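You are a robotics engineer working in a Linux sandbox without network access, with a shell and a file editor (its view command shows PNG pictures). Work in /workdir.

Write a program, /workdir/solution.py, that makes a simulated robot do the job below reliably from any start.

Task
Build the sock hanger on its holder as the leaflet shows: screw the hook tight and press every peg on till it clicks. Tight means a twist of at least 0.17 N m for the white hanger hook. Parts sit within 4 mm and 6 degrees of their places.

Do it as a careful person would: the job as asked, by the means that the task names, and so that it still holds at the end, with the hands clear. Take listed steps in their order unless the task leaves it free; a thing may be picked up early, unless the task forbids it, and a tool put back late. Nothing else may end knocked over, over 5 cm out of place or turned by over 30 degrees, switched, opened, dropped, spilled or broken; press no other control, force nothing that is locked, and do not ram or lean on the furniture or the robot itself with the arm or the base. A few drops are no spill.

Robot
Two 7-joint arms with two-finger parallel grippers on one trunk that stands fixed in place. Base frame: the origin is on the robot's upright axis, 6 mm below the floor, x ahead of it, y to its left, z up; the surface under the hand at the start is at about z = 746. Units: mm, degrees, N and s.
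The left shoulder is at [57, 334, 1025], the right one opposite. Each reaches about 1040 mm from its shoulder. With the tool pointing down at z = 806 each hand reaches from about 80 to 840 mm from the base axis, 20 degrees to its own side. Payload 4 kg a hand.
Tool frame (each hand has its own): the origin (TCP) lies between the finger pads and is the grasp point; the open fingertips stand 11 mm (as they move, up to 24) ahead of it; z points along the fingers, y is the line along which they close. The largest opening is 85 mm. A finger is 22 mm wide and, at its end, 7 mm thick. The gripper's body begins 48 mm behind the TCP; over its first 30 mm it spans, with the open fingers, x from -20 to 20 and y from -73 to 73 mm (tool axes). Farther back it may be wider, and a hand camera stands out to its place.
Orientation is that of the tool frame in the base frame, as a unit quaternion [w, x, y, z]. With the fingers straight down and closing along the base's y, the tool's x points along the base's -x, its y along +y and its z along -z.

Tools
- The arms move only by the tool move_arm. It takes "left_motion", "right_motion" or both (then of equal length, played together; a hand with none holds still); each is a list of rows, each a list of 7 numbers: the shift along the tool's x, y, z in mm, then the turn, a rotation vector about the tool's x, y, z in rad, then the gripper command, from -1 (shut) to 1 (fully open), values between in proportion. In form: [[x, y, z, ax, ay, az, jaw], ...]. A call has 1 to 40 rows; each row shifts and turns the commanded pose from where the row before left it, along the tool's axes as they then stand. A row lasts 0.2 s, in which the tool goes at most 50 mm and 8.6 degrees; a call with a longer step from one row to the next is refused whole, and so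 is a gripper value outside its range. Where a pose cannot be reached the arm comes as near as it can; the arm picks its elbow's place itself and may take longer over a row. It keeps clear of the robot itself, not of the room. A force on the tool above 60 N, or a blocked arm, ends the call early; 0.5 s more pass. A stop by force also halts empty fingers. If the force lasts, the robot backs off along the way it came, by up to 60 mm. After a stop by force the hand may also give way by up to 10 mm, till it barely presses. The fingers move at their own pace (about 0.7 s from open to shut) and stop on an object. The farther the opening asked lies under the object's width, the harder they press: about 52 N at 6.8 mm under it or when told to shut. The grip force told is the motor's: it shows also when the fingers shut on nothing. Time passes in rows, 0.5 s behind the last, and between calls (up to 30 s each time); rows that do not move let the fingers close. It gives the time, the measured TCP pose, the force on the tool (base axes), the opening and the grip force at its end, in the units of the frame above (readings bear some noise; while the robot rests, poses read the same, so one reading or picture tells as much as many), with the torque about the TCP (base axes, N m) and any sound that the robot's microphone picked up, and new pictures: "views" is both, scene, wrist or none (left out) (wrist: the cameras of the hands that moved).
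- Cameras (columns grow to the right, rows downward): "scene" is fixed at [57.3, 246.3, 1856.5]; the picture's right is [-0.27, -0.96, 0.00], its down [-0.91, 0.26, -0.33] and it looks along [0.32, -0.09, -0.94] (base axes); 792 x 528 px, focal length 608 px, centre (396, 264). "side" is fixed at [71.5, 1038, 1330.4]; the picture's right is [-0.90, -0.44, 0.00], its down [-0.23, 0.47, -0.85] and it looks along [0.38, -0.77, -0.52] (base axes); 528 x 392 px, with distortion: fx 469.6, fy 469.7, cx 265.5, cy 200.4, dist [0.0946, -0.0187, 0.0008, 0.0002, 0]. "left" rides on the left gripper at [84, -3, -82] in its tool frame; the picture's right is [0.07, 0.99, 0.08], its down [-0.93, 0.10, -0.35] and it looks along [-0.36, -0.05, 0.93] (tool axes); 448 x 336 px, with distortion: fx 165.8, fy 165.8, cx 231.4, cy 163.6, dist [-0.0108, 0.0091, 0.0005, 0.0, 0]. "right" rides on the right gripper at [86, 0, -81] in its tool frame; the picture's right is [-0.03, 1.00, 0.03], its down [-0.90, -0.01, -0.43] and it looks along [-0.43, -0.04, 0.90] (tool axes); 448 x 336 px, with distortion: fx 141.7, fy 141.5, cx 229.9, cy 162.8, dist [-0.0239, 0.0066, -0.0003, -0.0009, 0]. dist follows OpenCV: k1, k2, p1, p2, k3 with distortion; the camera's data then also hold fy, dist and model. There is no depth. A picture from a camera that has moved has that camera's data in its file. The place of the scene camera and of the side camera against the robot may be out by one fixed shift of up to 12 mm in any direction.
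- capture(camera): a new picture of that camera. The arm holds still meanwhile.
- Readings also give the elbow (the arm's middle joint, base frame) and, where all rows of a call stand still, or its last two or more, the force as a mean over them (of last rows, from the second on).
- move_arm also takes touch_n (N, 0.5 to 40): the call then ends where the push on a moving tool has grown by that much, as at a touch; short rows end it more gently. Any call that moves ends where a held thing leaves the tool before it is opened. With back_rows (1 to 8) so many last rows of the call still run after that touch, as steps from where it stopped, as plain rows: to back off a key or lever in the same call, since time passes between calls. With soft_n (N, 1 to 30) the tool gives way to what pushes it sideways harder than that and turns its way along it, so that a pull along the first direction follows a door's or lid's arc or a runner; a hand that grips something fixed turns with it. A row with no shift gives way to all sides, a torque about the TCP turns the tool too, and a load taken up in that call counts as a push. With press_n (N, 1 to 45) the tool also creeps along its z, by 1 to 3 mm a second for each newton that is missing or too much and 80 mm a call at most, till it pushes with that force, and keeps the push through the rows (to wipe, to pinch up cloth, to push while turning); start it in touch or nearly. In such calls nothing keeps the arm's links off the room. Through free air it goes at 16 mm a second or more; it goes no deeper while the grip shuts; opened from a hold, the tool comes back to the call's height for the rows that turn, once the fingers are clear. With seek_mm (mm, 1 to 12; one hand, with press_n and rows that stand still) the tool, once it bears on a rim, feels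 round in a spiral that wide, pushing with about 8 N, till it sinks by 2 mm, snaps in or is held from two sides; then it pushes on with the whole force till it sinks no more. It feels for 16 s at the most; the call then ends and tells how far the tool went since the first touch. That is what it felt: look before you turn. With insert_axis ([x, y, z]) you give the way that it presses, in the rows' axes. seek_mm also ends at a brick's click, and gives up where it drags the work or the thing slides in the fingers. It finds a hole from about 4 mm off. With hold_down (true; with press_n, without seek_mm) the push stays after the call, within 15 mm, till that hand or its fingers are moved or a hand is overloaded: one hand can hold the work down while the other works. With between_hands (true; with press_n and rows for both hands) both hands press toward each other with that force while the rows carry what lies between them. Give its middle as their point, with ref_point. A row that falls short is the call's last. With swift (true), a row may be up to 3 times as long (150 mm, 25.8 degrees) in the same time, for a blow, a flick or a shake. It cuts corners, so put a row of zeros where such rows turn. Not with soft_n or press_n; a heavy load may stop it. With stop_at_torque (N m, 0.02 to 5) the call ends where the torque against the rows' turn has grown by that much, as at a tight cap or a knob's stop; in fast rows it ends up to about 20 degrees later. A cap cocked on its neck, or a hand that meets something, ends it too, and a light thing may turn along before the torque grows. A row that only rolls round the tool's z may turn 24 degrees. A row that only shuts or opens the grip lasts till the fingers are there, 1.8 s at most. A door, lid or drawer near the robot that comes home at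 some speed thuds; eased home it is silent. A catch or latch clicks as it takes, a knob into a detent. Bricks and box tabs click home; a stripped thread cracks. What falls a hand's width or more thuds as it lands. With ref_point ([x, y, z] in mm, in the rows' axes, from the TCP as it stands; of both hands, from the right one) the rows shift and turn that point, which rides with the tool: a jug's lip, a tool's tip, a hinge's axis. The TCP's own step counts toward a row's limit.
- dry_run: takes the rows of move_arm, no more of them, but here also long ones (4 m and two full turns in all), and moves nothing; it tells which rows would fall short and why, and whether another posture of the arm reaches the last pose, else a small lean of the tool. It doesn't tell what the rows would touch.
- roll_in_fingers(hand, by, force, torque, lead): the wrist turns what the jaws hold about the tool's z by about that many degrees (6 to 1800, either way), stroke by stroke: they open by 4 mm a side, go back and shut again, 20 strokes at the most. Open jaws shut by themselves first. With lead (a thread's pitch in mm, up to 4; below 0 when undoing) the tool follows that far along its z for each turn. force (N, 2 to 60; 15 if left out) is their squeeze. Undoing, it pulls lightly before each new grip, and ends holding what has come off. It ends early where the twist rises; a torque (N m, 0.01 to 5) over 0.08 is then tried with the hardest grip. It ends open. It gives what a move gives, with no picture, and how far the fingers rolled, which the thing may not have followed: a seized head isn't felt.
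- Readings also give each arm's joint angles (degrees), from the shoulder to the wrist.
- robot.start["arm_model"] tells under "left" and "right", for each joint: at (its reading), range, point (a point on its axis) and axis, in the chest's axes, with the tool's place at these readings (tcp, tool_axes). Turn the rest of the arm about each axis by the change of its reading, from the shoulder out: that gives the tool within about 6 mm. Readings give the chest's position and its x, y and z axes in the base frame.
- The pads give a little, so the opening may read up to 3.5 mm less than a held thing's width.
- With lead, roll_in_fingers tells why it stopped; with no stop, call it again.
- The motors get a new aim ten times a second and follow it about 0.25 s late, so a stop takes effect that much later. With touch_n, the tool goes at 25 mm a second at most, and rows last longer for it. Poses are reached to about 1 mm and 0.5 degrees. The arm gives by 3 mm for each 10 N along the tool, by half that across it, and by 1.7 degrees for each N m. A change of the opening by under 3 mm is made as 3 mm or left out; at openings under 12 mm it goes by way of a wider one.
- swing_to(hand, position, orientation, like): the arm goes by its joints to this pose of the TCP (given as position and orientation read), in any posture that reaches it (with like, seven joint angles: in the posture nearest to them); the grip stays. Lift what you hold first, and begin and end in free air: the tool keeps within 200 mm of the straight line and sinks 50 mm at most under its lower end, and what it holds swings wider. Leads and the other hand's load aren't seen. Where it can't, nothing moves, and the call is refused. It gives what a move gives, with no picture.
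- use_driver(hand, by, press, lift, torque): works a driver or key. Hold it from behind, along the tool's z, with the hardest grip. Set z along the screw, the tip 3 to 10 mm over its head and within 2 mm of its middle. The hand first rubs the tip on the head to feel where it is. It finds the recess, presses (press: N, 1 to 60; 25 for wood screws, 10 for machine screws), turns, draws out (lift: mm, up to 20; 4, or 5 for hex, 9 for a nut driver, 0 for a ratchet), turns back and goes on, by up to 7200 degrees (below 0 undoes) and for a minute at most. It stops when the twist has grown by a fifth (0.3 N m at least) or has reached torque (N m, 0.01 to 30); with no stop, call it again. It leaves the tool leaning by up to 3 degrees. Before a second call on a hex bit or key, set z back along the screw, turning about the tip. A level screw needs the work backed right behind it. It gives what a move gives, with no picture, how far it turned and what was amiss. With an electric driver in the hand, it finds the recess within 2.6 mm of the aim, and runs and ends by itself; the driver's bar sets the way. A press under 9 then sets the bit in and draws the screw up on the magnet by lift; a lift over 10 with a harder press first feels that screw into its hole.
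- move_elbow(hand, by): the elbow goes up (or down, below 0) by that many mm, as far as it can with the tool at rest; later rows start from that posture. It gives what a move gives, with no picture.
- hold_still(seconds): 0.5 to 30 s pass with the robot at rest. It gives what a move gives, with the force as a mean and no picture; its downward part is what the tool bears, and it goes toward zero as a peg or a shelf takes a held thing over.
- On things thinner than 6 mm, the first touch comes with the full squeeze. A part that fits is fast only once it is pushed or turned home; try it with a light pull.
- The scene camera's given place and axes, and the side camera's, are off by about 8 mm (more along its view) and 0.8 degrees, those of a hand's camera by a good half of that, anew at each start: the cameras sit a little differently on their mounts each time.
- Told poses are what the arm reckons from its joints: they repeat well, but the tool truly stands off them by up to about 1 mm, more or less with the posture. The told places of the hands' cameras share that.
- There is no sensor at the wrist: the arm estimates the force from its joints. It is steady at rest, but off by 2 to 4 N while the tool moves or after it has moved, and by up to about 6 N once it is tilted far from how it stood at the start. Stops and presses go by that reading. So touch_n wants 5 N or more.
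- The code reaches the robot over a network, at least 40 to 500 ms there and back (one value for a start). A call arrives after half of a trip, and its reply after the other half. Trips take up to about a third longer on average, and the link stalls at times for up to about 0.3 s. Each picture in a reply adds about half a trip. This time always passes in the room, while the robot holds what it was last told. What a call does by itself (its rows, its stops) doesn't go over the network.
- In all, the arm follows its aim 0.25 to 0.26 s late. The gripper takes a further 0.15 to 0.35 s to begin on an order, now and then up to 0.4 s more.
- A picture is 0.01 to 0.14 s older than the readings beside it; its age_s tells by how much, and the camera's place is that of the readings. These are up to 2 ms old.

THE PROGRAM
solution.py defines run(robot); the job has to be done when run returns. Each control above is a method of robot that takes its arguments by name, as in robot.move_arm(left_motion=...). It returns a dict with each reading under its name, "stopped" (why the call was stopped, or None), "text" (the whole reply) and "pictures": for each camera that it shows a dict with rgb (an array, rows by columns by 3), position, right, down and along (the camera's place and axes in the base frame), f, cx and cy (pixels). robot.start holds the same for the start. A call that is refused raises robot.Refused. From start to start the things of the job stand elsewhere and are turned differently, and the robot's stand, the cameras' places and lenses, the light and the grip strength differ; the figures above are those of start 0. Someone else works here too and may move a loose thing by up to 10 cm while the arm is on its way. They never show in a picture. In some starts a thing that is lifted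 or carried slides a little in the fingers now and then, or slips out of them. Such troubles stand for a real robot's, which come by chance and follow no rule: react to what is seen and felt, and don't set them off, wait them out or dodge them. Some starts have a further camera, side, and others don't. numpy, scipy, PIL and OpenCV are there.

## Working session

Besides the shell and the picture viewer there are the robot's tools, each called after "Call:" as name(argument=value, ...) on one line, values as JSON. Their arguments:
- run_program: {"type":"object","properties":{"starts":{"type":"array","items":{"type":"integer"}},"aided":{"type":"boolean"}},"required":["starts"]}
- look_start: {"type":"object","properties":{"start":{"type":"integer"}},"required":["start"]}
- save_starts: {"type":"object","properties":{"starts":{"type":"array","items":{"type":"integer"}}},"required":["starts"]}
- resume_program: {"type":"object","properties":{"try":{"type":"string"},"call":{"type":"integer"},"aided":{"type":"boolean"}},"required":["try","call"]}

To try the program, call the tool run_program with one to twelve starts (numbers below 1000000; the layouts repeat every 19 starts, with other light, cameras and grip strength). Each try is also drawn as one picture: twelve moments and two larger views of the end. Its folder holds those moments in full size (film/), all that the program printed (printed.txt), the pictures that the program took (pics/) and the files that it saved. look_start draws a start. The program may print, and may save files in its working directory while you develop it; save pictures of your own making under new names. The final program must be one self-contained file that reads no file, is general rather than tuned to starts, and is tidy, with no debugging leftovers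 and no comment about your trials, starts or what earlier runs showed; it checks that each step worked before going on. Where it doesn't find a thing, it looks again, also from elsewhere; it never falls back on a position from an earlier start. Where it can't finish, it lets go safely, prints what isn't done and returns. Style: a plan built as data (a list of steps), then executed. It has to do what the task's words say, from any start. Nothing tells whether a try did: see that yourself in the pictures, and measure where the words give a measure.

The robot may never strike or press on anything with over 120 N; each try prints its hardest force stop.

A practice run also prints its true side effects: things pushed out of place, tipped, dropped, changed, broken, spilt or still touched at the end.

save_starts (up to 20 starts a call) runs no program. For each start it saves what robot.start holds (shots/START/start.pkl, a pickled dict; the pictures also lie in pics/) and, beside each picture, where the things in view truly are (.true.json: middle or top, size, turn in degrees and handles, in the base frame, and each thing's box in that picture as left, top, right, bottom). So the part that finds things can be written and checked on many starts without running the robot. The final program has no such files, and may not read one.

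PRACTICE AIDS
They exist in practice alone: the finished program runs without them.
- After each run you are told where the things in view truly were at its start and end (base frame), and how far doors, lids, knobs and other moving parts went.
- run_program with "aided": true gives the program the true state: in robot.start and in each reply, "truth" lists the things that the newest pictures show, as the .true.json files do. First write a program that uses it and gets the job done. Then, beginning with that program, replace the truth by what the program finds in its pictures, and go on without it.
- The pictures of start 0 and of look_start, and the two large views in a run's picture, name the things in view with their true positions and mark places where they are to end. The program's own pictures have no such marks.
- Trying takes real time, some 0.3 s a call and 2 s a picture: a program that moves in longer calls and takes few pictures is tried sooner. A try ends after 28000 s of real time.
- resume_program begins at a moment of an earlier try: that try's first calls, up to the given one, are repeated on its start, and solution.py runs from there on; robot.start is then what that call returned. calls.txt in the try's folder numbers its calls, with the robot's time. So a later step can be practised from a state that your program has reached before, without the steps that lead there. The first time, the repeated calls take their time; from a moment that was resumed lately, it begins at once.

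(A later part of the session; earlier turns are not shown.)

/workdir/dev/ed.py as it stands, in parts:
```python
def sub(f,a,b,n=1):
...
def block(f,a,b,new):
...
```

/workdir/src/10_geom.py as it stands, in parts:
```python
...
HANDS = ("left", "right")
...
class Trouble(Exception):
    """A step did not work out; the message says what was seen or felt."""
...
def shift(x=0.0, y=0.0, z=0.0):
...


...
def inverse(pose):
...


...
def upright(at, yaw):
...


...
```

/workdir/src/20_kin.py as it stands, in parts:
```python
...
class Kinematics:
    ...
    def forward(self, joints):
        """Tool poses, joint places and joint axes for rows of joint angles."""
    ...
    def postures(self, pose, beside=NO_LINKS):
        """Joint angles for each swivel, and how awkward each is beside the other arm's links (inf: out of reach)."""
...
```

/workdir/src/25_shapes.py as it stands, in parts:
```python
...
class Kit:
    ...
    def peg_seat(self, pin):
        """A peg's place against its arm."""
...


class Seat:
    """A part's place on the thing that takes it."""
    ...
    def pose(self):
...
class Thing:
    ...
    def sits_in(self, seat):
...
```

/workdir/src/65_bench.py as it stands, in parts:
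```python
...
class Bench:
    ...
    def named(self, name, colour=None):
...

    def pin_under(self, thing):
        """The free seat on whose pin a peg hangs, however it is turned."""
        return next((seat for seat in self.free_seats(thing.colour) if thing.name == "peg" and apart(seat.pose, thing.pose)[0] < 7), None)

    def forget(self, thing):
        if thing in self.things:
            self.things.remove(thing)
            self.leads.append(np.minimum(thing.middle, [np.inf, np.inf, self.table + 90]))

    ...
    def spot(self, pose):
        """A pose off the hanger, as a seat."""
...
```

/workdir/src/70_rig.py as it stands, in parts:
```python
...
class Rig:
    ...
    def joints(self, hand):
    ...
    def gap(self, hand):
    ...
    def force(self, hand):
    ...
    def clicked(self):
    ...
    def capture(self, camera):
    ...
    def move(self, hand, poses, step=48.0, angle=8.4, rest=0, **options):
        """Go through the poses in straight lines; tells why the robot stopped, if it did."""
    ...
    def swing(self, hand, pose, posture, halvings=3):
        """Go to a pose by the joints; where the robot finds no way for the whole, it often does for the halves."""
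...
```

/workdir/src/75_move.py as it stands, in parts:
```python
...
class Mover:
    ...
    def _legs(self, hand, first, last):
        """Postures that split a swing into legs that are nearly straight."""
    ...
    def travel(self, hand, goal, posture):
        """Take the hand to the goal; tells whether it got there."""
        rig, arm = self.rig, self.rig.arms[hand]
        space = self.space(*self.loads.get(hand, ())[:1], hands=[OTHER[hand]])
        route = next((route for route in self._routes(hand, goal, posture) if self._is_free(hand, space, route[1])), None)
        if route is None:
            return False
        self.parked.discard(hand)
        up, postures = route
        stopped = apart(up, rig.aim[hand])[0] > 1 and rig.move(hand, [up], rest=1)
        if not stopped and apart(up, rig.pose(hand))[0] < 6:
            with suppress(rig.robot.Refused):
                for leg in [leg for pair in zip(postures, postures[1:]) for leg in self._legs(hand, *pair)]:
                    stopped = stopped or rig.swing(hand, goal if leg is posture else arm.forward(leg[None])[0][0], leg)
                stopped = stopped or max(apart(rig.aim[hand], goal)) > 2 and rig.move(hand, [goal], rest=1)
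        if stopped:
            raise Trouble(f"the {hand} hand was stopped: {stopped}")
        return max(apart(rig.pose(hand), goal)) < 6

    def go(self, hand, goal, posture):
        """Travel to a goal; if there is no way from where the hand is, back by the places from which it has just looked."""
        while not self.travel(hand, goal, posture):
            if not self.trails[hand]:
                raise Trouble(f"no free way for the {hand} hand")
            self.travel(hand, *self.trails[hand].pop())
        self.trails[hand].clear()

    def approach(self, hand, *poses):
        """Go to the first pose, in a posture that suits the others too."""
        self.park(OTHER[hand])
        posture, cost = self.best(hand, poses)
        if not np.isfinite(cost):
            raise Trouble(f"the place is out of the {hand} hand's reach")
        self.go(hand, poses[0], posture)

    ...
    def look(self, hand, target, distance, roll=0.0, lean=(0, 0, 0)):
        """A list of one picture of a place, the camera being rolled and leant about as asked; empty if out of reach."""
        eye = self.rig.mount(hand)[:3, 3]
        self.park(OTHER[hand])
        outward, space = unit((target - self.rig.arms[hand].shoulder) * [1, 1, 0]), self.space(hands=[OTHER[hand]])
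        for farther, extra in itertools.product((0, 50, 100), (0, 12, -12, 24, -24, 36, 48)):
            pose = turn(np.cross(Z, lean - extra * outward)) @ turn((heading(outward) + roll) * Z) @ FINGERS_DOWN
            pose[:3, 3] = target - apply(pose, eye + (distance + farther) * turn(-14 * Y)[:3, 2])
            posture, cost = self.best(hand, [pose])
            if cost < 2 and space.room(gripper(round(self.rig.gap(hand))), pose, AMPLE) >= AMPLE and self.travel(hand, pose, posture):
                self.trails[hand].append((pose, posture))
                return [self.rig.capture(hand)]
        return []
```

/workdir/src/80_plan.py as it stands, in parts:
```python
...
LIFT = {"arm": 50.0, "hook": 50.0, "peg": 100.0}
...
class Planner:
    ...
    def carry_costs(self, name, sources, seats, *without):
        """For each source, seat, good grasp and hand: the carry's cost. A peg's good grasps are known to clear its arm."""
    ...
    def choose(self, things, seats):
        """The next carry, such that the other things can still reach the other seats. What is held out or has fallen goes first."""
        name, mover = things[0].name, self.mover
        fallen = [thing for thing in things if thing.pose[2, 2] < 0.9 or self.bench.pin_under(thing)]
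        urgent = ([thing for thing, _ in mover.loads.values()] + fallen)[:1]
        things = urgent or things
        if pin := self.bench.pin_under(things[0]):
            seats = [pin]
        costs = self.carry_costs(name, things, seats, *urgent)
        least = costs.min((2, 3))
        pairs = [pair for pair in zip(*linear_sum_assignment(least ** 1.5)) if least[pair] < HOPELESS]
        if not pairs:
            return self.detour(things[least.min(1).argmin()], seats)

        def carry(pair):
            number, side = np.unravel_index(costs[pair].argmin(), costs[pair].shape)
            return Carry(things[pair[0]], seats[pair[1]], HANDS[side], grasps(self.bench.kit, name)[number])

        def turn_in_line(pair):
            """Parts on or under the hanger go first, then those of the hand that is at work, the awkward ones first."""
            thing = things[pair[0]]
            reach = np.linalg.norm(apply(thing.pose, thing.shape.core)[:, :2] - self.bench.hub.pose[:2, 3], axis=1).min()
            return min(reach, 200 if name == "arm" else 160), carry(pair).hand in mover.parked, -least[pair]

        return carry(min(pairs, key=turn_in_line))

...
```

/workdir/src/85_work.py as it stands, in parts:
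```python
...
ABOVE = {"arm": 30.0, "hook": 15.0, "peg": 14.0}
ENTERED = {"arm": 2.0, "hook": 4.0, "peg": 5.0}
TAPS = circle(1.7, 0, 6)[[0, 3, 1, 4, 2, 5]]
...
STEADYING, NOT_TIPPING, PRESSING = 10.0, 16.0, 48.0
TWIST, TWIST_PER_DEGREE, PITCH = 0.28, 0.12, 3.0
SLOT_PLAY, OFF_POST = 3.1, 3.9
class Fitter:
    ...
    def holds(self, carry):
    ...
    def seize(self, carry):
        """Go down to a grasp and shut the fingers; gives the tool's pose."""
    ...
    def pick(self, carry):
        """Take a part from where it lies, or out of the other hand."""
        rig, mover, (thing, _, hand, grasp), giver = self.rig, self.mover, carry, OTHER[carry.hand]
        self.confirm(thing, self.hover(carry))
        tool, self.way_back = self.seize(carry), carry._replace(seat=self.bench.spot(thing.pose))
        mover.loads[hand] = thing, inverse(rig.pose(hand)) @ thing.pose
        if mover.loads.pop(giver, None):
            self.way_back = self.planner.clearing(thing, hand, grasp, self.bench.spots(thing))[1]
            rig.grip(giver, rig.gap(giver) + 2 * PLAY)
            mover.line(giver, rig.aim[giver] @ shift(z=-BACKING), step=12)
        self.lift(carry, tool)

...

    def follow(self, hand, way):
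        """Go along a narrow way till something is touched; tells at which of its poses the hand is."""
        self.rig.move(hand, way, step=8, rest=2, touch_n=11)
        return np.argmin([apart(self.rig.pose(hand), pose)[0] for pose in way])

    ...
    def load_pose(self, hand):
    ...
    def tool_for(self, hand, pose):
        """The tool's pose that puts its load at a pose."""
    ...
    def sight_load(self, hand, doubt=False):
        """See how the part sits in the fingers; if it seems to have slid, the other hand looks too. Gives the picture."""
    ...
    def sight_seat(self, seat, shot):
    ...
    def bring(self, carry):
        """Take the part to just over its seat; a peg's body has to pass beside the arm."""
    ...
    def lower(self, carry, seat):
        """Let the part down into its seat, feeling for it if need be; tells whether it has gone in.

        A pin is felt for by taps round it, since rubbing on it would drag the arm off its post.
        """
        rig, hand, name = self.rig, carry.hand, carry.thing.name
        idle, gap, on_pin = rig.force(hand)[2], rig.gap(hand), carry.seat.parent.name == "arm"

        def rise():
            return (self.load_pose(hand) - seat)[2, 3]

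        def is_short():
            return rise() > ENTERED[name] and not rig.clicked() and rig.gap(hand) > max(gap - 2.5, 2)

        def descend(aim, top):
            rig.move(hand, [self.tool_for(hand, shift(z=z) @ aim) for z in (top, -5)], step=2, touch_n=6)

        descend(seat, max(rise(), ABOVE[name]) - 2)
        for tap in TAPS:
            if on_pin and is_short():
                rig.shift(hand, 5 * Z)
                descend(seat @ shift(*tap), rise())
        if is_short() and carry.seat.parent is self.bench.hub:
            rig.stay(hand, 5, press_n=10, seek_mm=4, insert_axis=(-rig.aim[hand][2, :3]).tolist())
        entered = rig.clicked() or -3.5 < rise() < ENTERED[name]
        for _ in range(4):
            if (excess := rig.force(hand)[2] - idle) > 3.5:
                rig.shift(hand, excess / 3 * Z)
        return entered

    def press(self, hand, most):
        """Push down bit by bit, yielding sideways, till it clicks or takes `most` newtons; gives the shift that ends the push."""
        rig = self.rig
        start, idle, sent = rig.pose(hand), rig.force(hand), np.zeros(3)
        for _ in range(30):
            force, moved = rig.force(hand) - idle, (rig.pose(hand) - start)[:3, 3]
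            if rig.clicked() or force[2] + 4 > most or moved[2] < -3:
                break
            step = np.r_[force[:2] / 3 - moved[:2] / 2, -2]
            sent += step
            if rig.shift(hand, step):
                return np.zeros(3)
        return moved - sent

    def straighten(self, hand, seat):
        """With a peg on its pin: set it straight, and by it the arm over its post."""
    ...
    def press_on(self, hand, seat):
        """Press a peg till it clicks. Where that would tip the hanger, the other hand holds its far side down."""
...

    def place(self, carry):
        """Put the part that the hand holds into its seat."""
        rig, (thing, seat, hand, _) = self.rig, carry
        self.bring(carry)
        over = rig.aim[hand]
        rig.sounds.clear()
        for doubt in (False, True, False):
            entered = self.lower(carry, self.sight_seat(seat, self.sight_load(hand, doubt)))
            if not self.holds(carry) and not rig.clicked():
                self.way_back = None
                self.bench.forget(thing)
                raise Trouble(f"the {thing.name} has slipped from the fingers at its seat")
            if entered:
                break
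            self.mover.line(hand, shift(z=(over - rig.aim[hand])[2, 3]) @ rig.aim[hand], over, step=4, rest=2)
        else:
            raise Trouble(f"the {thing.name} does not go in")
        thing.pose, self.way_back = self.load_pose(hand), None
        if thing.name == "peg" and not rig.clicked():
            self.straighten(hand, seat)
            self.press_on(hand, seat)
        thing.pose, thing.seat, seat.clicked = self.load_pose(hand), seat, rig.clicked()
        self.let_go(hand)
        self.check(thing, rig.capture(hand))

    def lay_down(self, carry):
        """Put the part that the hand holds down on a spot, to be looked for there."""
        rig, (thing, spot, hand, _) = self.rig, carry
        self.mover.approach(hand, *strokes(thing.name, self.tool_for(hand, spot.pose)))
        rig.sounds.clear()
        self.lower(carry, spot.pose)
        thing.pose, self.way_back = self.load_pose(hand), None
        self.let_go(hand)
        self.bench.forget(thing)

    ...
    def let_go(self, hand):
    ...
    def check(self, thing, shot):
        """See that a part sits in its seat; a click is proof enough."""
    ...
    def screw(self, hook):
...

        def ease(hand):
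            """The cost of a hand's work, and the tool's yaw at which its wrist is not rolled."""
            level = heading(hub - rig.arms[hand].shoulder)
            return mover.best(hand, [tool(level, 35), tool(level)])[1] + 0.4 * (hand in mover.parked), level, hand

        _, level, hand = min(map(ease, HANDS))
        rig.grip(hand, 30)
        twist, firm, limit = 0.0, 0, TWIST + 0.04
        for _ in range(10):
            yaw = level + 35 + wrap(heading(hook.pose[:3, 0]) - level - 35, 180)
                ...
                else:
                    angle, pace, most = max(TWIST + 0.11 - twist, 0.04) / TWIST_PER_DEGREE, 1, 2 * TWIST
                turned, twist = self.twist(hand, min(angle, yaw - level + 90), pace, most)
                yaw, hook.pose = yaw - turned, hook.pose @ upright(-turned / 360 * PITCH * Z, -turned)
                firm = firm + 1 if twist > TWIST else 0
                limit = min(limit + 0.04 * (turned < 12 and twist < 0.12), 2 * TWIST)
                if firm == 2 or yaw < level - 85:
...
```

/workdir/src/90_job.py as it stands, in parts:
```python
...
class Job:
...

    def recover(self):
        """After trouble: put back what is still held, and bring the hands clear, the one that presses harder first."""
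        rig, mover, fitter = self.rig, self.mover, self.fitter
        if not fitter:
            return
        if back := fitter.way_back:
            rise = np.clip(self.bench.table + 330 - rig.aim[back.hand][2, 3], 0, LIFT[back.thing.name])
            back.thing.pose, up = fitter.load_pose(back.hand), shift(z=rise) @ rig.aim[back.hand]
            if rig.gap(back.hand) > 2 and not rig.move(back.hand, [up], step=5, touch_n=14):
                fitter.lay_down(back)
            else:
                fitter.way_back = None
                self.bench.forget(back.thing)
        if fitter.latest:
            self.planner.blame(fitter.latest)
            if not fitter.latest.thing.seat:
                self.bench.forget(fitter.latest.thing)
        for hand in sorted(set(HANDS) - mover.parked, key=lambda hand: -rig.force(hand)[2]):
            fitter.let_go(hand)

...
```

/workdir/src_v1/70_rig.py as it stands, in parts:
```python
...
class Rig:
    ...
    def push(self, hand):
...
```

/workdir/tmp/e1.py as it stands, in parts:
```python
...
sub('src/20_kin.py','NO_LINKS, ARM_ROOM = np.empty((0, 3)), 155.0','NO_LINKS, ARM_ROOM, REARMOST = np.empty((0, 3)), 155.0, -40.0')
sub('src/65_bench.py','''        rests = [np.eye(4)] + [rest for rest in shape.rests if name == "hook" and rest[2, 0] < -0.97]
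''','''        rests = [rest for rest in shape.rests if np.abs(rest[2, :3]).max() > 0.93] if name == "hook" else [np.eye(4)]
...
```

```bash
cd /workdir; cat src/25_shapes.py src/10_geom.py; cat tmp/m9.py; cat dev/rec.py; cat dev/ed.py; cat b.sh lq.sh
```

```text
# ---------------------------------------------------------------- shapes, as unions of convex solids

def box(x0, x1, y0, y1, z0, z1):
    return np.array(list(itertools.product((x0, x1), (y0, y1), (z0, z1))), float)


def circle(radius, z, count=16, x=0.0):
    angles = np.arange(count) * 2 * np.pi / count
    return np.c_[x + radius * np.cos(angles), radius * np.sin(angles), np.full(count, z)]


def drum(radius, z0, z1, count=16, x=0.0):
    return np.vstack([circle(radius, z0, count, x), circle(radius, z1, count, x)])


def placed(pose, solids):
    return [apply(pose, solid) for solid in solids]


def thinned(points, cell):
    return points[np.unique(np.round(points / cell).astype(int), axis=0, return_index=True)[1]]


def scattered(points, count):
    """Some of the points that lie far apart, beginning with the first."""
    chosen = [points[0]]
    while len(chosen) < count:
        chosen.append(points[cKDTree(chosen).query(points)[0].argmax()])
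    return np.array(chosen)


class Shape:
    def __init__(self, solids, scale=1.0, grain=3.0):
        self.solids, self.grain = [scale * solid for solid in solids], grain
        self.corners = np.vstack(self.solids)
        self.middle = (self.corners.min(0) + self.corners.max(0)) / 2
        self.radius = np.linalg.norm(self.corners - self.middle, axis=1).max()

    @cached_property
    def planes(self):
        return [np.unique(ConvexHull(solid).equations.round(5), axis=0) for solid in self.solids]

    def distance(self, points):
        """About how far each point lies outside the shape."""
        return np.min([(points @ planes[:, :3].T + planes[:, 3]).max(1) for planes in self.planes], 0)

    @cached_property
    def skin(self):
        points = [self.corners]
        for solid in self.solids:
            for a, b, c in solid[ConvexHull(solid).simplices]:
                u, v = np.meshgrid(*(np.linspace(0, 1, int(np.linalg.norm(end - a) / self.grain) + 2) for end in (b, c)))
                points.append((a + u[..., None] * (b - a) + v[..., None] * (c - a))[u + v <= 1])
        return thinned(np.vstack(points), self.grain)

    @cached_property
    def bulk(self):
        ranges = (np.arange(low + 0.5, high, self.grain / 2) for low, high in zip(self.corners.min(0), self.corners.max(0)))
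        layers = (layer.reshape(-1, 3) for layer in np.stack(np.meshgrid(*ranges), -1))
        return np.vstack([layer[self.distance(layer) < 0] for layer in layers])

    @cached_property
    def core(self):
        """Points well inside and far apart, the first in the thickest place."""
        depth = -self.distance(self.bulk)
        return scattered(np.vstack([self.bulk[depth.argmax()], self.bulk[depth > min(0.2 * depth.max(), 2.5) + 0.1]]), 20)

    @cached_property
    def rests(self):
        """Poses in which the shape may lie on the plane z = 0."""
        faces, centre = ConvexHull(self.corners).equations, self.bulk.mean(0)
        around = np.vstack([circle(1, 0, 4), -Z, circle(1, 0, 12)])
        depths, downs = -(faces[:, :3] @ centre + faces[:, 3]), []
        for way in np.roll(around, np.ptp(self.corners, axis=0).argmax() + 1, axis=1):
            face = faces[(faces[:, :3] @ way / depths).argmax(), :3]
            if all(angle_between(face, down) > 20 for down in downs):
                downs.append(face)
        poses = [turn(unit(np.cross(down + 1e-4 * Y, -Z)) * angle_between(down, -Z)) for down in downs]
        return [shift(z=-apply(pose, self.corners)[:, 2].min()) @ pose for pose in poses]


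def finger_tip(gap):
    """How far the fingertips stand ahead of the TCP."""
    return np.sqrt(57.5 ** 2 - (gap / 2 - 5.7) ** 2) - 33


@lru_cache(maxsize=None)
def gripper(gap):
    tip, pad = finger_tip(gap), gap / 2
    knuckle = box(-14, 14, pad, pad + 32, tip - 56, tip - 47)
    finger = [box(-11, 11, pad, pad + 10, tip - 38, tip),
              np.vstack([box(-11, 11, pad, pad + 14, tip - 38, tip - 20), knuckle]),
              np.vstack([knuckle, box(-20, 20, pad, pad + 14, tip - 50, tip - 39), box(-20, 20, 6, 64 + gap / 9, -92, -60)])]
    return Shape(finger + [solid * [1, -1, 1] for solid in finger]
                 + [drum(41, -150, -63, 12), box(62, 106, -24, 24, -122, -72), drum(47, -330, -150, 12),
                    box(0, 82, -47, 47, -205, -145), box(-55, 0, -20, 20, -135, -84)], grain=10)


class Kit:
    """The hanger's parts and its holder at the size seen. The holder's origin is the middle of the hub's top."""

    HUB_RADIUS, POST_RADIUS, BASE_RADIUS, BASE_TOP, TABLE = 41.0, 120.3, 133.0, -106.8, -117.2
    PINS, RING_HEIGHT, RING_RADIUS, WIRE, CAP_FLAT = (78.3, 124.8), 79.8, 26.5, 4.3, 11.25

    def __init__(self, scale):
        self.scale = scale
        self.stand = Shape([drum(self.BASE_RADIUS, self.TABLE, self.BASE_TOP, 72), drum(22, self.BASE_TOP, -25)]
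                           + [apply(turn(60 * k * Z), drum(5.1, self.BASE_TOP, -23.3, x=self.POST_RADIUS)) for k in range(6)], scale, 4)
        self.hub = Shape([drum(self.HUB_RADIUS, -25, 0, 48), drum(7.3, 0, 16)], scale)
        self.arm = Shape([box(0, 7.9, -7.2, 7.2, 0, 22), box(7.9, 134.8, -4, 4, 0, 12.5),
                          np.vstack([box(7.9, 24, -4, 4, 0, 22), box(48, 49, -4, 4, 0, 12.5)])]
                         + [drum(2.6, 12.5, 21.1, 12, x) for x in self.PINS], scale)
        wings = [np.vstack([box(7.5, 10.5, -17.8, -6.8, -35, -34.7), box(0, 5.6, -17.8, -6.8, -62.1, -62)]) * [side, 1, 1]
                 for side in (1, -1)]
        self.peg = Shape([np.vstack([drum(6.5, -15.3, -1.3, 20), circle(5.2, 0, 20)]), box(-2.6, 2.6, -13.7, 0, -8, -2.9),
                          box(-1.8, 1.8, -13.7, -10.9, -62, -8),
                          np.vstack([box(-5.6, 5.6, -17.8, -6.8, -62.1, -62), box(-3, 3, -17.8, -6.8, -89, -88)])]
                         + wings, scale)
        self.hook = Shape([drum(37, 0, 3.1, 36), np.vstack([drum(14.3, 3.1, 19, 20), circle(5.8, 25, 20)])]
                          + self._wire(), scale)
        self.rack = Shape([box(-73.3, 73.3, -47, 47, 0, 23)], scale, 5)
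        self.hub_face = scale * self._hub_face()

    def _wire(self):
        angles = np.radians(np.linspace(-119, 101, 12))
        ring = self.RING_RADIUS * np.c_[np.sin(angles), 0 * angles, np.cos(angles)] + self.RING_HEIGHT * Z
        line = np.vstack([24 * Z, 45.7 * Z, ring])
        section = circle(self.WIRE, 0, 10)
        loops = [point + section[:, :1] * np.cross(Y, way) + section[:, 1:2] * Y
                 for point, way in zip(line, unit(np.gradient(line, axis=0)))]
        return [np.vstack(pair) for pair in zip(loops, loops[1:])]

    def _hub_face(self):
        mouth = np.arcsin(4.7 / self.HUB_RADIUS)
        rim = np.linspace(mouth, np.pi / 3 - mouth, 9)
        slot = [(27, -4.7, 0), (27, -7.8, 0), (18, -7.8, 0), (18, 7.8, 0), (27, 7.8, 0), (27, 4.7, 0)]
        sixth = np.vstack([slot, self.HUB_RADIUS * np.c_[np.cos(rim), np.sin(rim), 0 * rim]])
        return np.vstack([apply(turn(60 * k * Z), sixth) for k in range(6)])

    def arm_seat(self, slot):
        """An arm's place against the hub."""
        return turn(60 * slot * Z) @ shift(18.6 * self.scale, 0, -22.3 * self.scale)

    def rack_places(self):
        """For each hole of a rack, the two ways in which a peg may stand there."""
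        return [[upright(self.scale * np.array([x, y, 92.5]), yaw) @ shift(y=12.3 * self.scale) for yaw in (0, 180)]
                for x in (-53, 0, 53) for y in (-26.5, 26.5)]

    def peg_seat(self, pin):
        """A peg's place against its arm."""
        return shift(self.PINS[pin] * self.scale, 0, 27.8 * self.scale)


class Seat:
    """A part's place on the thing that takes it."""

    def __init__(self, parent, offset):
        self.parent, self.offset, self.clicked = parent, offset, False

    @property
    def pose(self):
        return self.parent.pose @ self.offset


class Thing:
    """A shape of some colour at a pose; `seat` is where on the hanger it has been fitted."""

    def __init__(self, name, shape, colour, pose):
        self.name, self.shape, self.colour, self.pose, self.seat = name, shape, colour, pose, None

    @property
    def solids(self):
        return placed(self.pose, self.shape.solids)

    @property
    def middle(self):
        return apply(self.pose, self.shape.middle)

    @property
    def heading(self):
        """The way its length points."""
        return heading(self.pose[:3, np.ptp(self.shape.corners, axis=0).argmax()])

    def sits_in(self, seat):
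        return np.less(apart(self.pose, seat.pose), {"arm": (4, 6), "hook": (11, 15), "peg": (4, 4.5)}[self.name]).all()

    def overlaps(self, other):
        return any(a.shape.distance(apply(inverse(a.pose) @ b.pose, b.shape.core)).min() < 0 for a, b in ((self, other), (other, self)))


import heapq
import itertools
from collections import Counter, namedtuple
from contextlib import suppress
from functools import cached_property, lru_cache
from operator import itemgetter

import cv2
import numpy as np
from scipy import ndimage
from scipy.optimize import least_squares, linear_sum_assignment
from scipy.sparse.csgraph import connected_components
from scipy.spatial import ConvexHull, cKDTree
from scipy.spatial.transform import Rotation

HANDS = ("left", "right")
X, Y, Z = np.eye(3)


class Trouble(Exception):
    """A step did not work out; the message says what was seen or felt."""


# ---------------------------------------------------------------- frames (4 x 4, mm, degrees)

def unit(v):
    return np.asarray(v, float) / np.maximum(np.linalg.norm(v, axis=-1, keepdims=True), 1e-12)


def frame(at=(0, 0, 0), axes=np.eye(3)):
    pose = np.eye(4)
    pose[:3, :3], pose[:3, 3] = axes, at
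    return pose


def shift(x=0.0, y=0.0, z=0.0):
    return frame((x, y, z))


def turn(vector):
    return frame(axes=cv2.Rodrigues(np.radians(np.asarray(vector, float)))[0])


def nudge(six):
    return shift(*six[:3]) @ turn(six[3:])


def inverse(pose):
    return frame(-pose[:3, :3].T @ pose[:3, 3], pose[:3, :3].T)


def apply(pose, points):
    return np.asarray(points, float) @ pose[:3, :3].T + pose[:3, 3]


def turn_of(pose):
    return Rotation.from_matrix(pose[:3, :3]).as_rotvec(degrees=True)


def heading(v):
    return np.degrees(np.arctan2(v[1], v[0]))


def wrap(angle, period=360.0):
    return (angle + period / 2) % period - period / 2


def angle_between(a, b):
    return np.degrees(np.arccos(np.clip(unit(a) @ unit(b), -1, 1)))


def apart(a, b):
    """Distance and angle between two poses."""
    return np.linalg.norm(a[:3, 3] - b[:3, 3]), np.linalg.norm(turn_of(inverse(a) @ b))


def between(a, b, share):
    pose = a @ turn(share * turn_of(inverse(a) @ b))
    pose[:3, 3] = a[:3, 3] + share * (b[:3, 3] - a[:3, 3])
    return pose


def upright(at, yaw):
    return shift(*at) @ turn(yaw * Z)


FINGERS_DOWN = turn(180 * X)


import glob,re,sys
n=0
for d in sorted(glob.glob('/workdir/runs/'+sys.argv[1])):
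    step='';seq=[];o=[]
    for l in open(d+'/out.txt'):
        if l.startswith('STEP'): step=l
        if '> sight_load' in l: seq=[]
        if '> choose' in l and 'tilt' in l: g=l.split()[2][0]+l.split('tilt')[1].replace(' ','').strip()
        if 'touch_n=6' in l and 'move' in l: seq.append(round(eval(re.search(r'err (\[.*?\])',l)[1])[2]-5,1))
        if '> lower' in l and 'peg' in step:
            n+=1
            if len(seq)>1: o.append(step[14]+step[24]+' '+g+str(seq).replace(' ',''))
            seq=[]
    if o: print(d[-11:],*o)
print(n)


import pickle, sys, time, traceback
_out=sys.stdout
sys.stdout=open('out.txt','w',buffering=1)
LOG=[]; TRUTH=[]
def r1(v): return np.round(v,1).tolist()
def six(a,b): d=inverse(a)@b; return r1(np.r_[d[:3,3],turn_of(d)])
_note=Rig._note; NC=[0]
def note_(self,r): NC[0]+=1; _note(self,r)
Rig._note=note_
def capture_(self,camera):
    NC[0]+=1; r=self.robot.capture(camera=camera); TRUTH[:]=r.get('truth') or []
    return self.shot(camera,r['pictures'][camera])
Rig.capture=capture_
def terr(th):
    c=[t for t in TRUTH if th.name in t['name']]
    if not c: return ''
    t=min(c,key=lambda t:np.linalg.norm(t['centre']-th.middle)); return f"true{r1(th.pose[:3,:3].T@(t['centre']-th.middle))} {wrap(t['yaw']-heading(th.pose[:3,0])):.0f} t{t.get('tilt','')}"
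_shot=Rig.shot
def shot_(self,camera,picture):
    J=getattr(self,'job',None)
    c=dict(picture); c.update(hand=camera,tag=sys._getframe(2).f_code.co_name,fix=self.fix[camera],truth=list(TRUTH),read={k:v for k,v in self.now.items() if k not in('pictures','text')})
    if J and J.fitter: c.update(things=[(t.name,t.colour,t.pose,t.seat is not None) for t in J.bench.things],scale=J.bench.kit.scale,loads={h:(J.bench.things.index(l[0]),l[1]) for h,l in J.mover.loads.items() if l[0] in J.bench.things})
    with open('log.pks','ab') as f: pickle.dump(c,f)
    print(f'  pic {len(LOG)} {c["tag"]}'); LOG.append(0)
    return _shot(self,camera,picture)
Rig.shot=shot_
_swing=Rig.swing
def swing_(self,hand,pose,q,*a):
    q0=self.joints(hand); t0=self.now['clock']; r=_swing(self,hand,pose,q,*a); L=self.now
    print(f'  {t0:.0f}-{L["clock"]:.0f} swing{a or ""} {hand[0]} {np.round(pose[:3,3]).astype(int)} by {np.abs(q-q0).max():.0f} dq {np.abs(q-self.joints(hand)).max():.0f} err {apart(self.pose(hand),pose)[0]:.1f} gap {self.gap(hand)}',np.round(q).astype(int).tolist(),r or '',*[l for l in L['text'].split('\n') if l.startswith('heard')]); return r
Rig.swing=swing_
_move=Rig.move
def move_(self,hand,poses,*a,**k):
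    r=_move(self,hand,poses,*a,**k); L=self.now
    print(f'  {L["clock"]:.0f} move {hand[0]} {np.round(poses[-1][:3,3]).astype(int)} err {r1(self.pose(hand)[:3,3]-poses[-1][:3,3])} {apart(self.pose(hand),poses[-1])[1]:.1f} F{L[hand+"_ft_force"]} Tz {L[hand+"_ft_torque"][2]} gap {self.gap(hand)}',*[f'{x}={y}' for x,y in k.items() if x not in('step','rest','angle','insert_axis')],(r or '')[:44],*[l for l in L['text'].split('\n') if l.startswith('heard')]); return r
Rig.move=move_
_adjust=adjust; ADJ=[]
def adjust(*a,**k):
    v,q=_adjust(*a,**k); ADJ.append((v,q)); return v,q
def watch(cls,name,tell):
    f=getattr(cls,name)
    def g(self,*a,**k):
        ADJ.clear(); r=None
        try:
            r=f(self,*a,**k); return r
        finally:
            try: print(' >',name,tell(self,r,*a),*[f'{r1(v)} q{q:.2f}' for v,q in ADJ[:3] if name not in('take_stock','choose','search_round')])
            except Exception as e: print(' >',name,'?',repr(e))
    setattr(cls,name,g)
watch(Fitter,'confirm',lambda s,r,t,h:terr(t))
watch(Fitter,'sight_load',lambda s,r,h,*a:(setattr(s.mover.loads[h][0],'pose',r.tool@s.mover.loads[h][1]),terr(s.mover.loads[h][0]))[1])
watch(Fitter,'sight',lambda s,r,t,shots:f'skew {s.bench.skew(t):.1f} {terr(t)}' if t.name=='arm' else '')
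watch(Fitter,'lower',lambda s,r,c,seat:f'{r} {six(seat,s.load_pose(c.hand))}')
watch(Fitter,'check',lambda s,r,t,shots:f'{terr(t)}')
watch(Fitter,'press',lambda s,r,h,most:f'{most} {s.rig.clicked()} {r1(r)}')
def tell(r): return 'SHOVE' if not r.hand else f'{r.hand} at {r1(r.thing.middle)} to {r1(r.seat.pose[:3,3])} {r.seat.parent.name} tilt {angle_between((r.seat.pose@r.grasp.pose)[:3,2],-Z):.0f} w {r.grasp.width:.0f}'
watch(Planner,'choose',lambda s,r,*a:tell(r))
watch(Planner,'hold',lambda s,r,*a:tell(r))
watch(Fitter,'twist',lambda s,r,*a:f'{r[0]:.0f} {r[1]:.2f}')
watch(Bench,'search_round',lambda s,r,*a:f'{r1(a[0])} {s.missing()} {s.things[-1].name} {terr(s.things[-1])} {s.things[-1].seat is not None}')
watch(Bench,'take_stock',lambda s,r,*a:s.missing())
_init=Job.__init__
def init_(self,robot): _init(self,robot); self.rig.job=self; globals()['JOB']=self
Job.__init__=init_
def _step(s):
    def do(job,*a): print('STEP',s.what,job.attempt,f'cpu {time.process_time():.0f} call {NC[0]}'); return getattr(Job,s.do.__name__)(job,*a)
    return s._replace(do=do)
PLAN=[_step(s) for s in PLAN]
_run=run
def run(robot):
    try: _run(robot)
    except Exception: print('CRASH',traceback.format_exc()[-900:].replace('\n',' | '))
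    for l in open('out.txt'):
        if l[:4] in('Coul','Not ','CRAS','The '): _out.write(l[:900 if l[1]=='R' else 130].rstrip()+'\n')
def sub(f,a,b,n=1):
    f='/workdir/src/'+f+'.py' if '/' not in f else f
    s=open(f).read(); assert a in s,(f,a); open(f,'w').write(s.replace(a,b) if n==0 else s.replace(a,b,n))
def block(f,a,b,new):
    f='/workdir/src/'+f+'.py' if '/' not in f else f
    s=open(f).read(); i=s.index(a); j=s.index(b,i+1) if b else len(s); open(f,'w').write(s[:i]+new+s[j:])
cd /workdir; cat src/*.py dev/rec.py $1 > solution.py; python -c "import ast;ast.parse(open('/workdir/solution.py').read())"
# lq.sh run from to : compact log between two patterns, look swings left out
awk "/$2/,/$3/" /workdir/runs/$1/out.txt | python -c "
import sys,re
L=sys.stdin.read().split('\n'); o=[]
for l in L:
    if 'gap 85' in l and 'stopped' not in l: continue
    if l.startswith('  pic'):
        o[-1]+=' #'+l.split()[1]; continue
    l=re.sub(r' Tz \S+| by \d+ dq \d( err \S+)|; the commanded.*| \(\w+ hand\)|cpu \d+ ','',l)
    if 'touch' not in l and 'stopped' not in l: l=re.sub(r' err \[.*?\] \S+| \[(-?\d+, ){6}-?\d+\]','',l)
    o.append(re.sub(' +',' ',l).replace(', ',',')[:150])
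print('\n'.join(o))"
```

```bash
cd /workdir; python tmp/m9.py '034*' | cut -c1-900
```

```text
034_start76 i2 l0w20[7.1,1.0] i3 l0w20[7.1,1.1] i4 l0w20[8.4,1.3] i6 r0w20[6.5,8.2,0.4] o2 l12w20[5.7,6.5,0.2] o5 r50w25[1.5,-2.5]
034_start77 i3 l24w12[6.3,7.1,1.4] i4 l24w19[6.9,6.7,8.4,6.7,8.4,6.6,8.5]
034_start78 i1 l0w19[8.7,2.1] i3 r12w19[6.5,1.0]
034_start81 i2 r0w19[14.1,14.1,5.4,2.9]
034_start88 i3 r0w18[6.1,1.2] i4 l0w18[6.1,1.4] o5 r0w18[6.5,6.6,0.9]
034_start89 i2 r0w19[6.9,1.2] i3 r0w19[6.0,6.5,8.5,7.0,8.6,7.5,8.5] i4 l24w12[6.0,1.7] i5 l12w19[6.4,6.0,7.9,6.3,8.3,7.3,1.2] i6 l0w19[6.1,6.1,7.4,6.4,6.3,6.9,6.4] i6 l0w19[6.8,6.4,8.2,7.1,6.9,8.3,6.7] i6 l0w19[7.2,6.1,8.3,7.3,8.4,6.9,7.5] o1 r24w19[5.4,7.2,1.3]
034_start90 i2 l0w21[6.8,6.9,6.9,0.7] o4 l0w21[6.4,6.6,8.8,6.7,8.8,7.0,8.8]
034_start91 i5 l0w20[9.7,2.2]
034_start92 i1 r24w20[6.1,-0.7] o3 l0w20[6.6,8.0,0.0] o4 r0w20[6.7,0.4] o5 r0w20[7.1,7.3,0.9]
034_start93 i1 l0w20[6.6,7.2,8.5,7.0,8.8,7.2,8.8] i4 r0w20[6.7,7.3,6.2,7.2,6.4,6.3,7.0] i5 r0w20[6.7,1.0] o1 r0w20[6.4,8.7,0.7] o2 r0w20[7.4,8.0,1.1]
139
```

```bash
cd /workdir; sh lq.sh 034_start90 'outer peg 4 0' 'outer peg 5' | sed -n '8,52p'
```

```text
 1344 move l [614 356 853] err [0.5,0.2,0.3] 0.2 F[-0.4,-0.3,0.0] gap 31.5 touch_n=9 
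 1346 move l [614 357 853] F[-0.4,-0.4,0.0] gap 20.8 
 1350 move l [614 356 953] err [0.4,0.8,0.2] 0.2 F[-0.7,-0.5,-2.5] gap 20.8 touch_n=10 
 1350-1355 swing l [490 45 984] gap 20.8 
 1357 move l [492 50 908] F[0.0,-1.4,-0.2] gap 20.8 
 1358 move l [490 45 898] F[-0.1,-0.1,-1.1] gap 20.8  #88
 > sight_load true[-0.8,-0.2,0.1] 1 t0 [-0.5,-0.3,-0.0,0.0,0.4,-0.0] q0.69
 > sight skew -0.0 true[0.2,-0.4,-0.4] 0 t0 [0.5,0.3,0.1] q0.97
 1360 move l [490 45 879] err [0.1,-0.3,11.4] 0.3 F[0.2,-0.1,-1.0] gap 20.8 touch_n=6 stopped in row 7: the force on t
 1361 move l [490 45 895] F[-0.2,-0.6,-2.4] gap 20.8 
 1363 move l [488 46 879] err [-0.1,0.7,11.6] 0.3 F[0.9,-0.2,-1.2] gap 20.8 touch_n=6 stopped in row 7: the force on t
 1364 move l [488 47 896] F[0.0,-0.7,-2.4] gap 20.8 
 1366 move l [492 45 879] err [0.1,-0.5,13.8] 0.4 F[-0.5,0.0,0.1] gap 20.8 touch_n=6 stopped in row 7: the force on t
 1367 move l [492 44 898] F[0.2,-0.5,-2.4] gap 20.8 
 1369 move l [489 44 879] err [0.2,0.3,11.7] 0.3 F[-0.1,-0.2,-0.7] gap 20.8 touch_n=6 stopped in row 8: the force on t
 1370 move l [489 45 896] F[0.0,-0.2,-1.3] gap 20.8 
 1372 move l [491 46 879] err [-0.5,-0.4,13.8] 0.2 F[-0.5,0.4,0.4] gap 20.8 touch_n=6 stopped in row 7: the force on t
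 1373 move l [491 46 898] F[0.3,0.5,-1.5] gap 20.8 
 1375 move l [490 44 879] err [-0.3,0.1,12.0] 0.5 F[-1.0,-0.2,1.0] gap 20.8 touch_n=6 stopped in row 8: the force on t
 1376 move l [490 44 896] F[0.2,-1.1,-0.7] gap 20.8 
 1378 move l [490 47 879] err [-0.2,0.3,13.8] 0.4 F[0.2,-0.7,0.8] gap 20.8 touch_n=6 stopped in row 7: the force on t
 > lower False [1.1,-1.7,8.8,-0.3,0.1,-0.1]
 1380 move l [490 45 898] F[0.1,0.8,-1.6] gap 20.8  #89 #90 #91
 > sight_load true[-0.3,-0.6,-0.6] 1 t1 [-0.2,-0.1,0.0,0.0,0.2,-0.0] q0.68 [2.0,-0.0,0.3,0.0,-1.2,-0.0] q0.81 [-1.5,-0.1,-1.0,-0.0,0.8,0.0] q0.72
 > sight skew 0.4 true[-0.2,-0.0,-0.4] -0 t0 [1.0,0.6,0.9] q0.95
 1408 move l [489 44 878] err [0.8,-0.1,6.6] 0.5 F[-0.1,-1.5,0.7] gap 20.8 touch_n=6 stopped in row 11: the force on 
 > lower True [-0.7,-0.2,1.6,0.3,-0.2,0.3]
 1409 move l [490 44 883] F[-0.8,-1.3,3.5] gap 20.8 
 1410 move l [489 44 882] F[0.0,-1.4,6.1] gap 20.8 
 1411 move l [490 44 882] F[-0.9,-0.9,9.5] gap 20.8 
 1411 move l [489 44 882] F[-2.1,-0.9,12.9] gap 20.8 
 > press 16.0 False [0.4,-0.8,7.3]
 1412 move l [490 43 891] F[-0.8,-1.4,2.5] gap 20.8 
 > hold right at [627.4,-116.0,829.0] to [633.1,-115.4,874.6] arm tilt 0 w 0
 1415 move r [ 400 -478 1145] F[0.2,0.7,-1.5] gap 0.0 
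 1415-1424 swing r [ 633 -115 944] gap 0.0  #92
 > sight skew 0.0 true[0.1,0.3,-0.4] -0 t0 [0.6,0.4,0.3] q0.98
 > check true[0.3,-0.2,-0.0] -0 t0 [0.6,0.4,0.3] q0.98
 1425 move r [ 634 -115 911] F[-0.4,0.3,0.7] gap 0.0 
 1428 move r [ 634 -115 892] err [1.0,0.4,6.5] 0.1 F[-0.5,0.0,1.7] gap 0.0 touch_n=6 stopped in row 10: the force on
 1429 move r [ 635 -115 896] F[-0.3,0.7,3.6] gap 0.0 
 1430 move r [ 635 -115 896] F[-1.6,-0.3,6.4] gap 0.0 
 1430 move r [ 635 -115 896] F[-1.6,-1.1,9.1] gap 0.0 
 > press 10.0 False [0.8,-0.5,5.9]
 1431 move l [490 44 882] F[-0.4,-1.5,2.8] gap 20.8 
```

```bash
cd /workdir; cp -r src src_v2; cat > tmp/e40.py <<'EOF'
import sys; sys.path.insert(0,'dev')
from ed import *
block('65_bench','    def pin_under','    def forget(', '''    def perch(self, thing):
        """If a peg hangs over a fitted arm, on a pin or not: its place there when set straight."""
        level = self.kit.peg_seat(0)[2, 3]
        for arm in self.named("arm") if thing.name == "peg" and thing.pose[2, 2] > 0.8 else ():
            hanging = inverse(arm.pose) @ thing.pose
            x, y, z = hanging[:3, 3]
            if arm.seat and 40 < x < 140 and abs(y) < 9 and -10 < z - level < 25:
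                return Seat(arm, upright((x, 0, level), 180 * (hanging[1, 1] < 0)))
        return None

''')
sub('80_plan','or self.bench.pin_under(thing)]','or self.bench.perch(thing)]')
sub('80_plan','''        if pin := self.bench.pin_under(things[0]):
            seats = [pin]
        costs = self.carry_costs(name, things, seats, *urgent)
''','''        perch = self.bench.perch(things[0])
        costs = self.carry_costs(name, things, seats, *urgent, perch and perch.parent)
''')
sub('85_work','"peg": 5.0}','"peg": 4.0}\nPIN_IN_MOUTH, PIN_TOUCHED = 8.2, 11.0')
sub('85_work','TWIST, TWIST_PER_DEGREE, PITCH = 0.28, 0.12, 3.0','TIGHT, TWIST_STOP, MOST_TWIST, TWIST_PER_DEGREE, PITCH = 0.33, 0.32, 0.56, 0.12, 3.0')
sub('85_work','0.0, 0, TWIST + 0.04','0.0, 0, TWIST_STOP')
sub('85_work','max(TWIST + 0.11 - twist, 0.04) / TWIST_PER_DEGREE, 1, 2 * TWIST','max(TIGHT + 0.06 - twist, 0.04) / TWIST_PER_DEGREE, 1, MOST_TWIST')
sub('85_work','twist > TWIST else','twist > TIGHT else')
sub('85_work','twist < 0.12), 2 * TWIST)','twist < 0.12), MOST_TWIST)')
sub('85_work','''        tool, self.way_back = self.seize(carry), carry._replace(seat=self.bench.spot(thing.pose))
''','''        self.seize(carry)
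        self.way_back = carry._replace(seat=self.bench.spot(thing.pose))
''')
block('85_work','        self.lift(carry, tool)','    def follow(','''        self.lift(hand)

    def lift(self, hand):
        """Lift a gripped part with a light pull at most. A peg on an arm is led round it, lest a wing hook under it."""
        rig, thing, start = self.rig, self.mover.loads[hand][0], self.rig.pose(hand)
        thing.pose = self.load_pose(hand)
        way = [shift(z=np.clip(self.bench.table + 330 - start[2, 3], 0, LIFT[thing.name])) @ start]
        if perch := self.bench.perch(thing):
            rise = (thing.pose - perch.pose)[2, 3]
            way = [self.tool_for(hand, perch.pose @ shift(0, y, max(z, rise))) for y, z in ((0, 2), (0, 11), (-5, 20), (-5, 100))]
        if rig.move(hand, way, step=5, angle=4, touch_n=10):
            self.way_back = None
            self.bench.forget(thing)
            if rig.gap(hand) < 2:
                raise Trouble(f"the {thing.name} has left the fingers")
            rig.move(hand, [start], step=5, touch_n=20)
            raise Trouble(f"the {thing.name} holds fast")

''')
sub('85_work','''        A pin is felt for by taps round it, since rubbing on it would drag the arm off its post.
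''','''        A pin that has met the mouth of the peg's cap leads it in under a light push. Otherwise it is felt for by taps
        round it, since rubbing on it would drag the arm off its post.
''')
block('85_work','        for tap in TAPS:','        if is_short() and carry.seat','''        for tap in TAPS if on_pin else ():
            if is_short() and rise() < PIN_IN_MOUTH * self.bench.kit.scale:
                rig.shift(hand, self.press(hand, NOT_TIPPING, rise() - 2))
            if is_short() and rise() < PIN_TOUCHED:
                rig.shift(hand, 5 * Z)
                descend(seat @ shift(*tap), rise())
''')
sub('85_work','def press(self, hand, most):','def press(self, hand, most, depth=3.0):')
sub('85_work','moved[2] < -3:','moved[2] < -depth:')
block('85_work','    def place(self','    def lay_down','''    def place(self, carry):
        """Put the part that the hand holds into its seat; if it does not go home, see how it sits and begin anew."""
        rig, (thing, seat, hand, _) = self.rig, carry
        for _ in range(3):
            self.bring(carry)
            rig.sounds.clear()
            entered = self.lower(carry, self.sight_seat(seat, self.sight_load(hand)))
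            if entered and thing.name == "peg" and self.holds(carry) and not rig.clicked():
                self.straighten(hand, seat)
                self.press_on(hand, seat)
            if not self.holds(carry) and not rig.clicked():
                self.way_back = None
                self.bench.forget(thing)
                raise Trouble(f"the {thing.name} has slipped from the fingers at its seat")
            if rig.clicked() or entered and thing.name != "peg":
                break
            self.sight_seat(seat, self.sight_load(hand, doubt=True))
            thing.pose = self.load_pose(hand)
            if entered and thing.sits_in(seat):
                break
            self.lift(hand)
        else:
            raise Trouble(f"the {thing.name} does not go in")
        thing.pose, thing.seat, seat.clicked, self.way_back = self.load_pose(hand), seat, rig.clicked(), None
        self.let_go(hand)
        self.check(thing, rig.capture(hand))

''')
block('90_job','    def recover(','        if fitter.latest:','''    def recover(self):
        """After trouble: put back what is still held, and bring the hands clear."""
        rig, mover, fitter = self.rig, self.mover, self.fitter
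        if not fitter:
            return
        for hand in list(mover.leaning):
            fitter.let_go(hand)
        if back := fitter.way_back:
            back.thing.pose = fitter.load_pose(back.hand)
            if rig.gap(back.hand) > 2:
                fitter.lift(back.hand)
                fitter.lay_down(back)
            fitter.way_back = None
            self.bench.forget(back.thing)
''')
sub('90_job','for hand in sorted(set(HANDS) - mover.parked, key=lambda hand: -rig.force(hand)[2]):','for hand in sorted(set(HANDS) - mover.parked):')
sub('75_move','''            with suppress(rig.robot.Refused):
                for leg in [leg for pair in zip(postures, postures[1:]) for leg in self._legs(hand, *pair)]:
                    stopped = stopped or rig.swing(hand, goal if leg is posture else arm.forward(leg[None])[0][0], leg)
''','''            self.trails[hand].append((rig.pose(hand), rig.joints(hand)))
            with suppress(rig.robot.Refused):
                for leg in [leg for pair in zip(postures, postures[1:]) for leg in self._legs(hand, *pair)]:
                    stopped = stopped or rig.swing(hand, goal if leg is posture else arm.forward(leg[None])[0][0], leg)
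                    self.trails[hand].append((rig.pose(hand), rig.joints(hand)))
''')
block('75_move','    def go(self','    def approach','''    def go(self, hand, goal, posture):
        """Travel to a goal; if there is no way from where the hand has been looking round, it first goes back as it came."""
        trail = self.trails[hand]
        if not self.travel(hand, goal, posture):
            while trail:
                if stopped := self.rig.swing(hand, *trail.pop()):
                    raise Trouble(f"the {hand} hand was stopped: {stopped}")
            if not self.travel(hand, goal, posture):
                raise Trouble(f"no free way for the {hand} hand")
        trail.clear()

''')
sub('75_move','''                self.trails[hand].append((pose, posture))
''','')
EOF
python tmp/e40.py; grep -n "pin_under\|TWIST\b" src/*.py; grep -h "> press 48.0 False" runs/03[2-4]*/out.txt | wc -l; grep -h "> press 48.0 True" runs/03[2-4]*/out.txt | wc -l
```

```text
src/85_work.py:11:TIGHT, TWIST_STOP, MOST_TWIST, TWIST_PER_DEGREE, PITCH = 0.33, 0.32, 0.56, 0.12, 3.0
src/85_work.py:410:                    angle, pace, most = max(TIGHT + 0.06 - twist, 0.04) / TWIST_PER_DEGREE, 1, MOST_TWIST
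src/85_work.py:414:                limit = min(limit + 0.04 * (turned < 12 and twist < 0.12), MOST_TWIST)
11
229
```

```bash
cd /workdir; grep -H "> press 48.0 False" runs/03[2-4]*/out.txt; sh b.sh
```

```text
runs/032_start20/out.txt: > press 48.0 False [1.0, -0.3, 4.6]
runs/032_start20/out.txt: > press 48.0 False [-0.2, 1.4, 3.9]
runs/032_start20/out.txt: > press 48.0 False [1.3, 0.3, 4.2]
runs/032_start20/out.txt: > press 48.0 False [0.6, -0.8, 2.1]
runs/032_start20/out.txt: > press 48.0 False [0.8, 0.4, 4.1]
runs/032_start20/out.txt: > press 48.0 False [1.8, 2.1, 6.4]
runs/032_start20/out.txt: > press 48.0 False [1.1, 1.1, 4.1]
runs/032_start20/out.txt: > press 48.0 False [0.5, 2.7, 6.4]
runs/032_start39/out.txt: > press 48.0 False [1.3, 0.5, 8.8]
runs/034_start81/out.txt: > press 48.0 False [-1.4, 0.2, 4.8]
runs/034_start90/out.txt: > press 48.0 False [0.0, 0.0, 0.0]
```

```bash
cd /workdir; grep -B8 -A12 "> press 48.0 False" runs/034_start90/out.txt | cut -c1-170; echo; grep -B7 -A3 -m1 "> press 48.0 False" runs/032_start39/out.txt | cut -c1-170
```

```text
  1185 move l [750 -75 880] err [0.4, -0.3, 2.0] 0.2 F[0.0, 1.5, 18.5] Tz -0.17 gap 20.8 
  1186 move l [749 -75 880] err [0.6, -0.4, 1.7] 0.4 F[0.2, 0.8, 20.1] Tz -0.17 gap 20.8 
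  1186 move l [750 -75 880] err [0.5, -0.4, 1.8] 0.0 F[-0.1, 1.4, 21.6] Tz -0.16 gap 20.8 
  1187 move l [749 -75 879] err [0.4, -0.7, 1.7] 0.3 F[0.5, 0.7, 23.1] Tz -0.2 gap 20.8 
  1188 move l [750 -76 879] err [0.3, -0.4, 1.8] 0.0 F[0.2, 0.8, 24.0] Tz -0.2 gap 20.8 
  1189 move l [749 -76 879] err [0.3, -0.4, 1.9] 0.2 F[0.3, 0.0, 25.9] Tz -0.16 gap 20.8 
  1190 move l [749 -76 879] err [0.2, -0.1, 1.9] 0.4 F[1.3, -0.6, 27.1] Tz -0.16 gap 20.8 
  1191 move l [750 -76 879] err [0.1, 0.4, 4.6] 0.1 F[-1.7, 2.5, 3.4] Tz -0.14 gap 20.8 stopped in row 1 (left hand): the arm was bl
 > press 48.0 False [0.0, 0.0, 0.0]
  1192 move l [750 -76 883] err [0.0, 0.0, 0.0] 0.0 F[-1.9, 2.7, 3.8] Tz -0.15 gap 20.8 
  1192 move r [ 506 -106  905] err [-0.5, -1.3, -1.3] 0.3 F[0.1, -0.2, 0.2] Tz -0.09 gap 0.0 
  1194 move r [ 505 -108  949] err [-0.1, 0.0, 0.1] 0.0 F[-0.7, -0.4, -0.4] Tz -0.22 gap 0.0 
  1196 move l [750 -76 883] err [0.2, 0.0, 0.0] 0.0 F[0.8, 1.6, -0.3] Tz -0.21 gap 31.5 
  1198 move l [750 -76 928] err [0.5, 0.0, -3.9] 0.2 F[1.2, 0.0, -1.3] Tz 0.03 gap 31.5 
  pic 80 place
 > sight skew 0.2 true[0.4, -0.1, -0.4] -0 t1 [0.3, 0.3, -0.3] q0.91
 > check true[-46.2, 0.1, -0.0] -0 t1 [0.3, 0.3, -0.3] q0.91 [1.1, -0.3, 0.1, -0.1, -0.5, -1.2] q0.79
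 > hold right at [755.3, -80.5, 829.0] to [757.6, -75.2, 874.6] arm tilt 24 w 0
  1199 move r [ 505 -108  949] err [0.0, -0.1, -0.0] 0.0 F[-0.7, -0.4, -0.4] Tz -0.2 gap 0.0 
  1199-1202 swing l [ 400  442 1146] by 52 dq 4 err 0.3 gap 31.5 [-18, 6, 0, 82, 0, 92, 19] 
  1203 move r [ 505 -108  984] err [0.3, -0.4, 0.1] 0.2 F[-0.8, -0.4, -0.2] Tz -0.2 gap 0.0 

 > press 10.0 False [0.8, 0.5, 5.3]
  1369 move r [726 -72 878] err [-0.4, -0.3, -0.2] 0.0 F[-0.7, 0.4, -1.5] Tz -0.01 gap 19.6 
  1370 move r [726 -72 876] err [-0.0, -0.6, 1.3] 0.1 F[-0.3, 0.7, 1.0] Tz -0.1 gap 19.6 
  1371 move r [726 -72 875] err [-0.0, -0.4, 2.7] 0.2 F[-0.5, 0.0, 3.0] Tz -0.11 gap 19.6 
  1371 move r [726 -72 876] err [0.4, 0.4, 1.8] 0.1 F[-1.3, 0.1, 5.4] Tz -0.11 gap 19.6 
  1372 move r [726 -72 875] err [0.5, 0.1, 1.8] 0.3 F[-0.7, 0.2, 7.1] Tz -0.1 gap 19.6 
  1373 move r [726 -72 875] err [0.5, 0.3, 1.8] 0.2 F[-1.2, 0.2, 9.3] Tz -0.11 gap 19.6 
 > press 48.0 False [1.3, 0.5, 8.8]
  1374 move r [728 -71 886] err [-1.7, -0.5, -8.1] 0.5 F[-0.5, 0.1, 0.9] Tz 0.0 gap 19.6 
  1375 move l [613 133 899] err [-0.4, -0.3, -4.7] 0.6 F[-1.2, -1.8, 3.2] Tz 0.11 gap 0.0 
  1377 move l [613 132 939] err [-0.7, 0.1, -0.9] 0.0 F[0.9, -0.1, -0.5] Tz -0.05 gap 0.0 
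```

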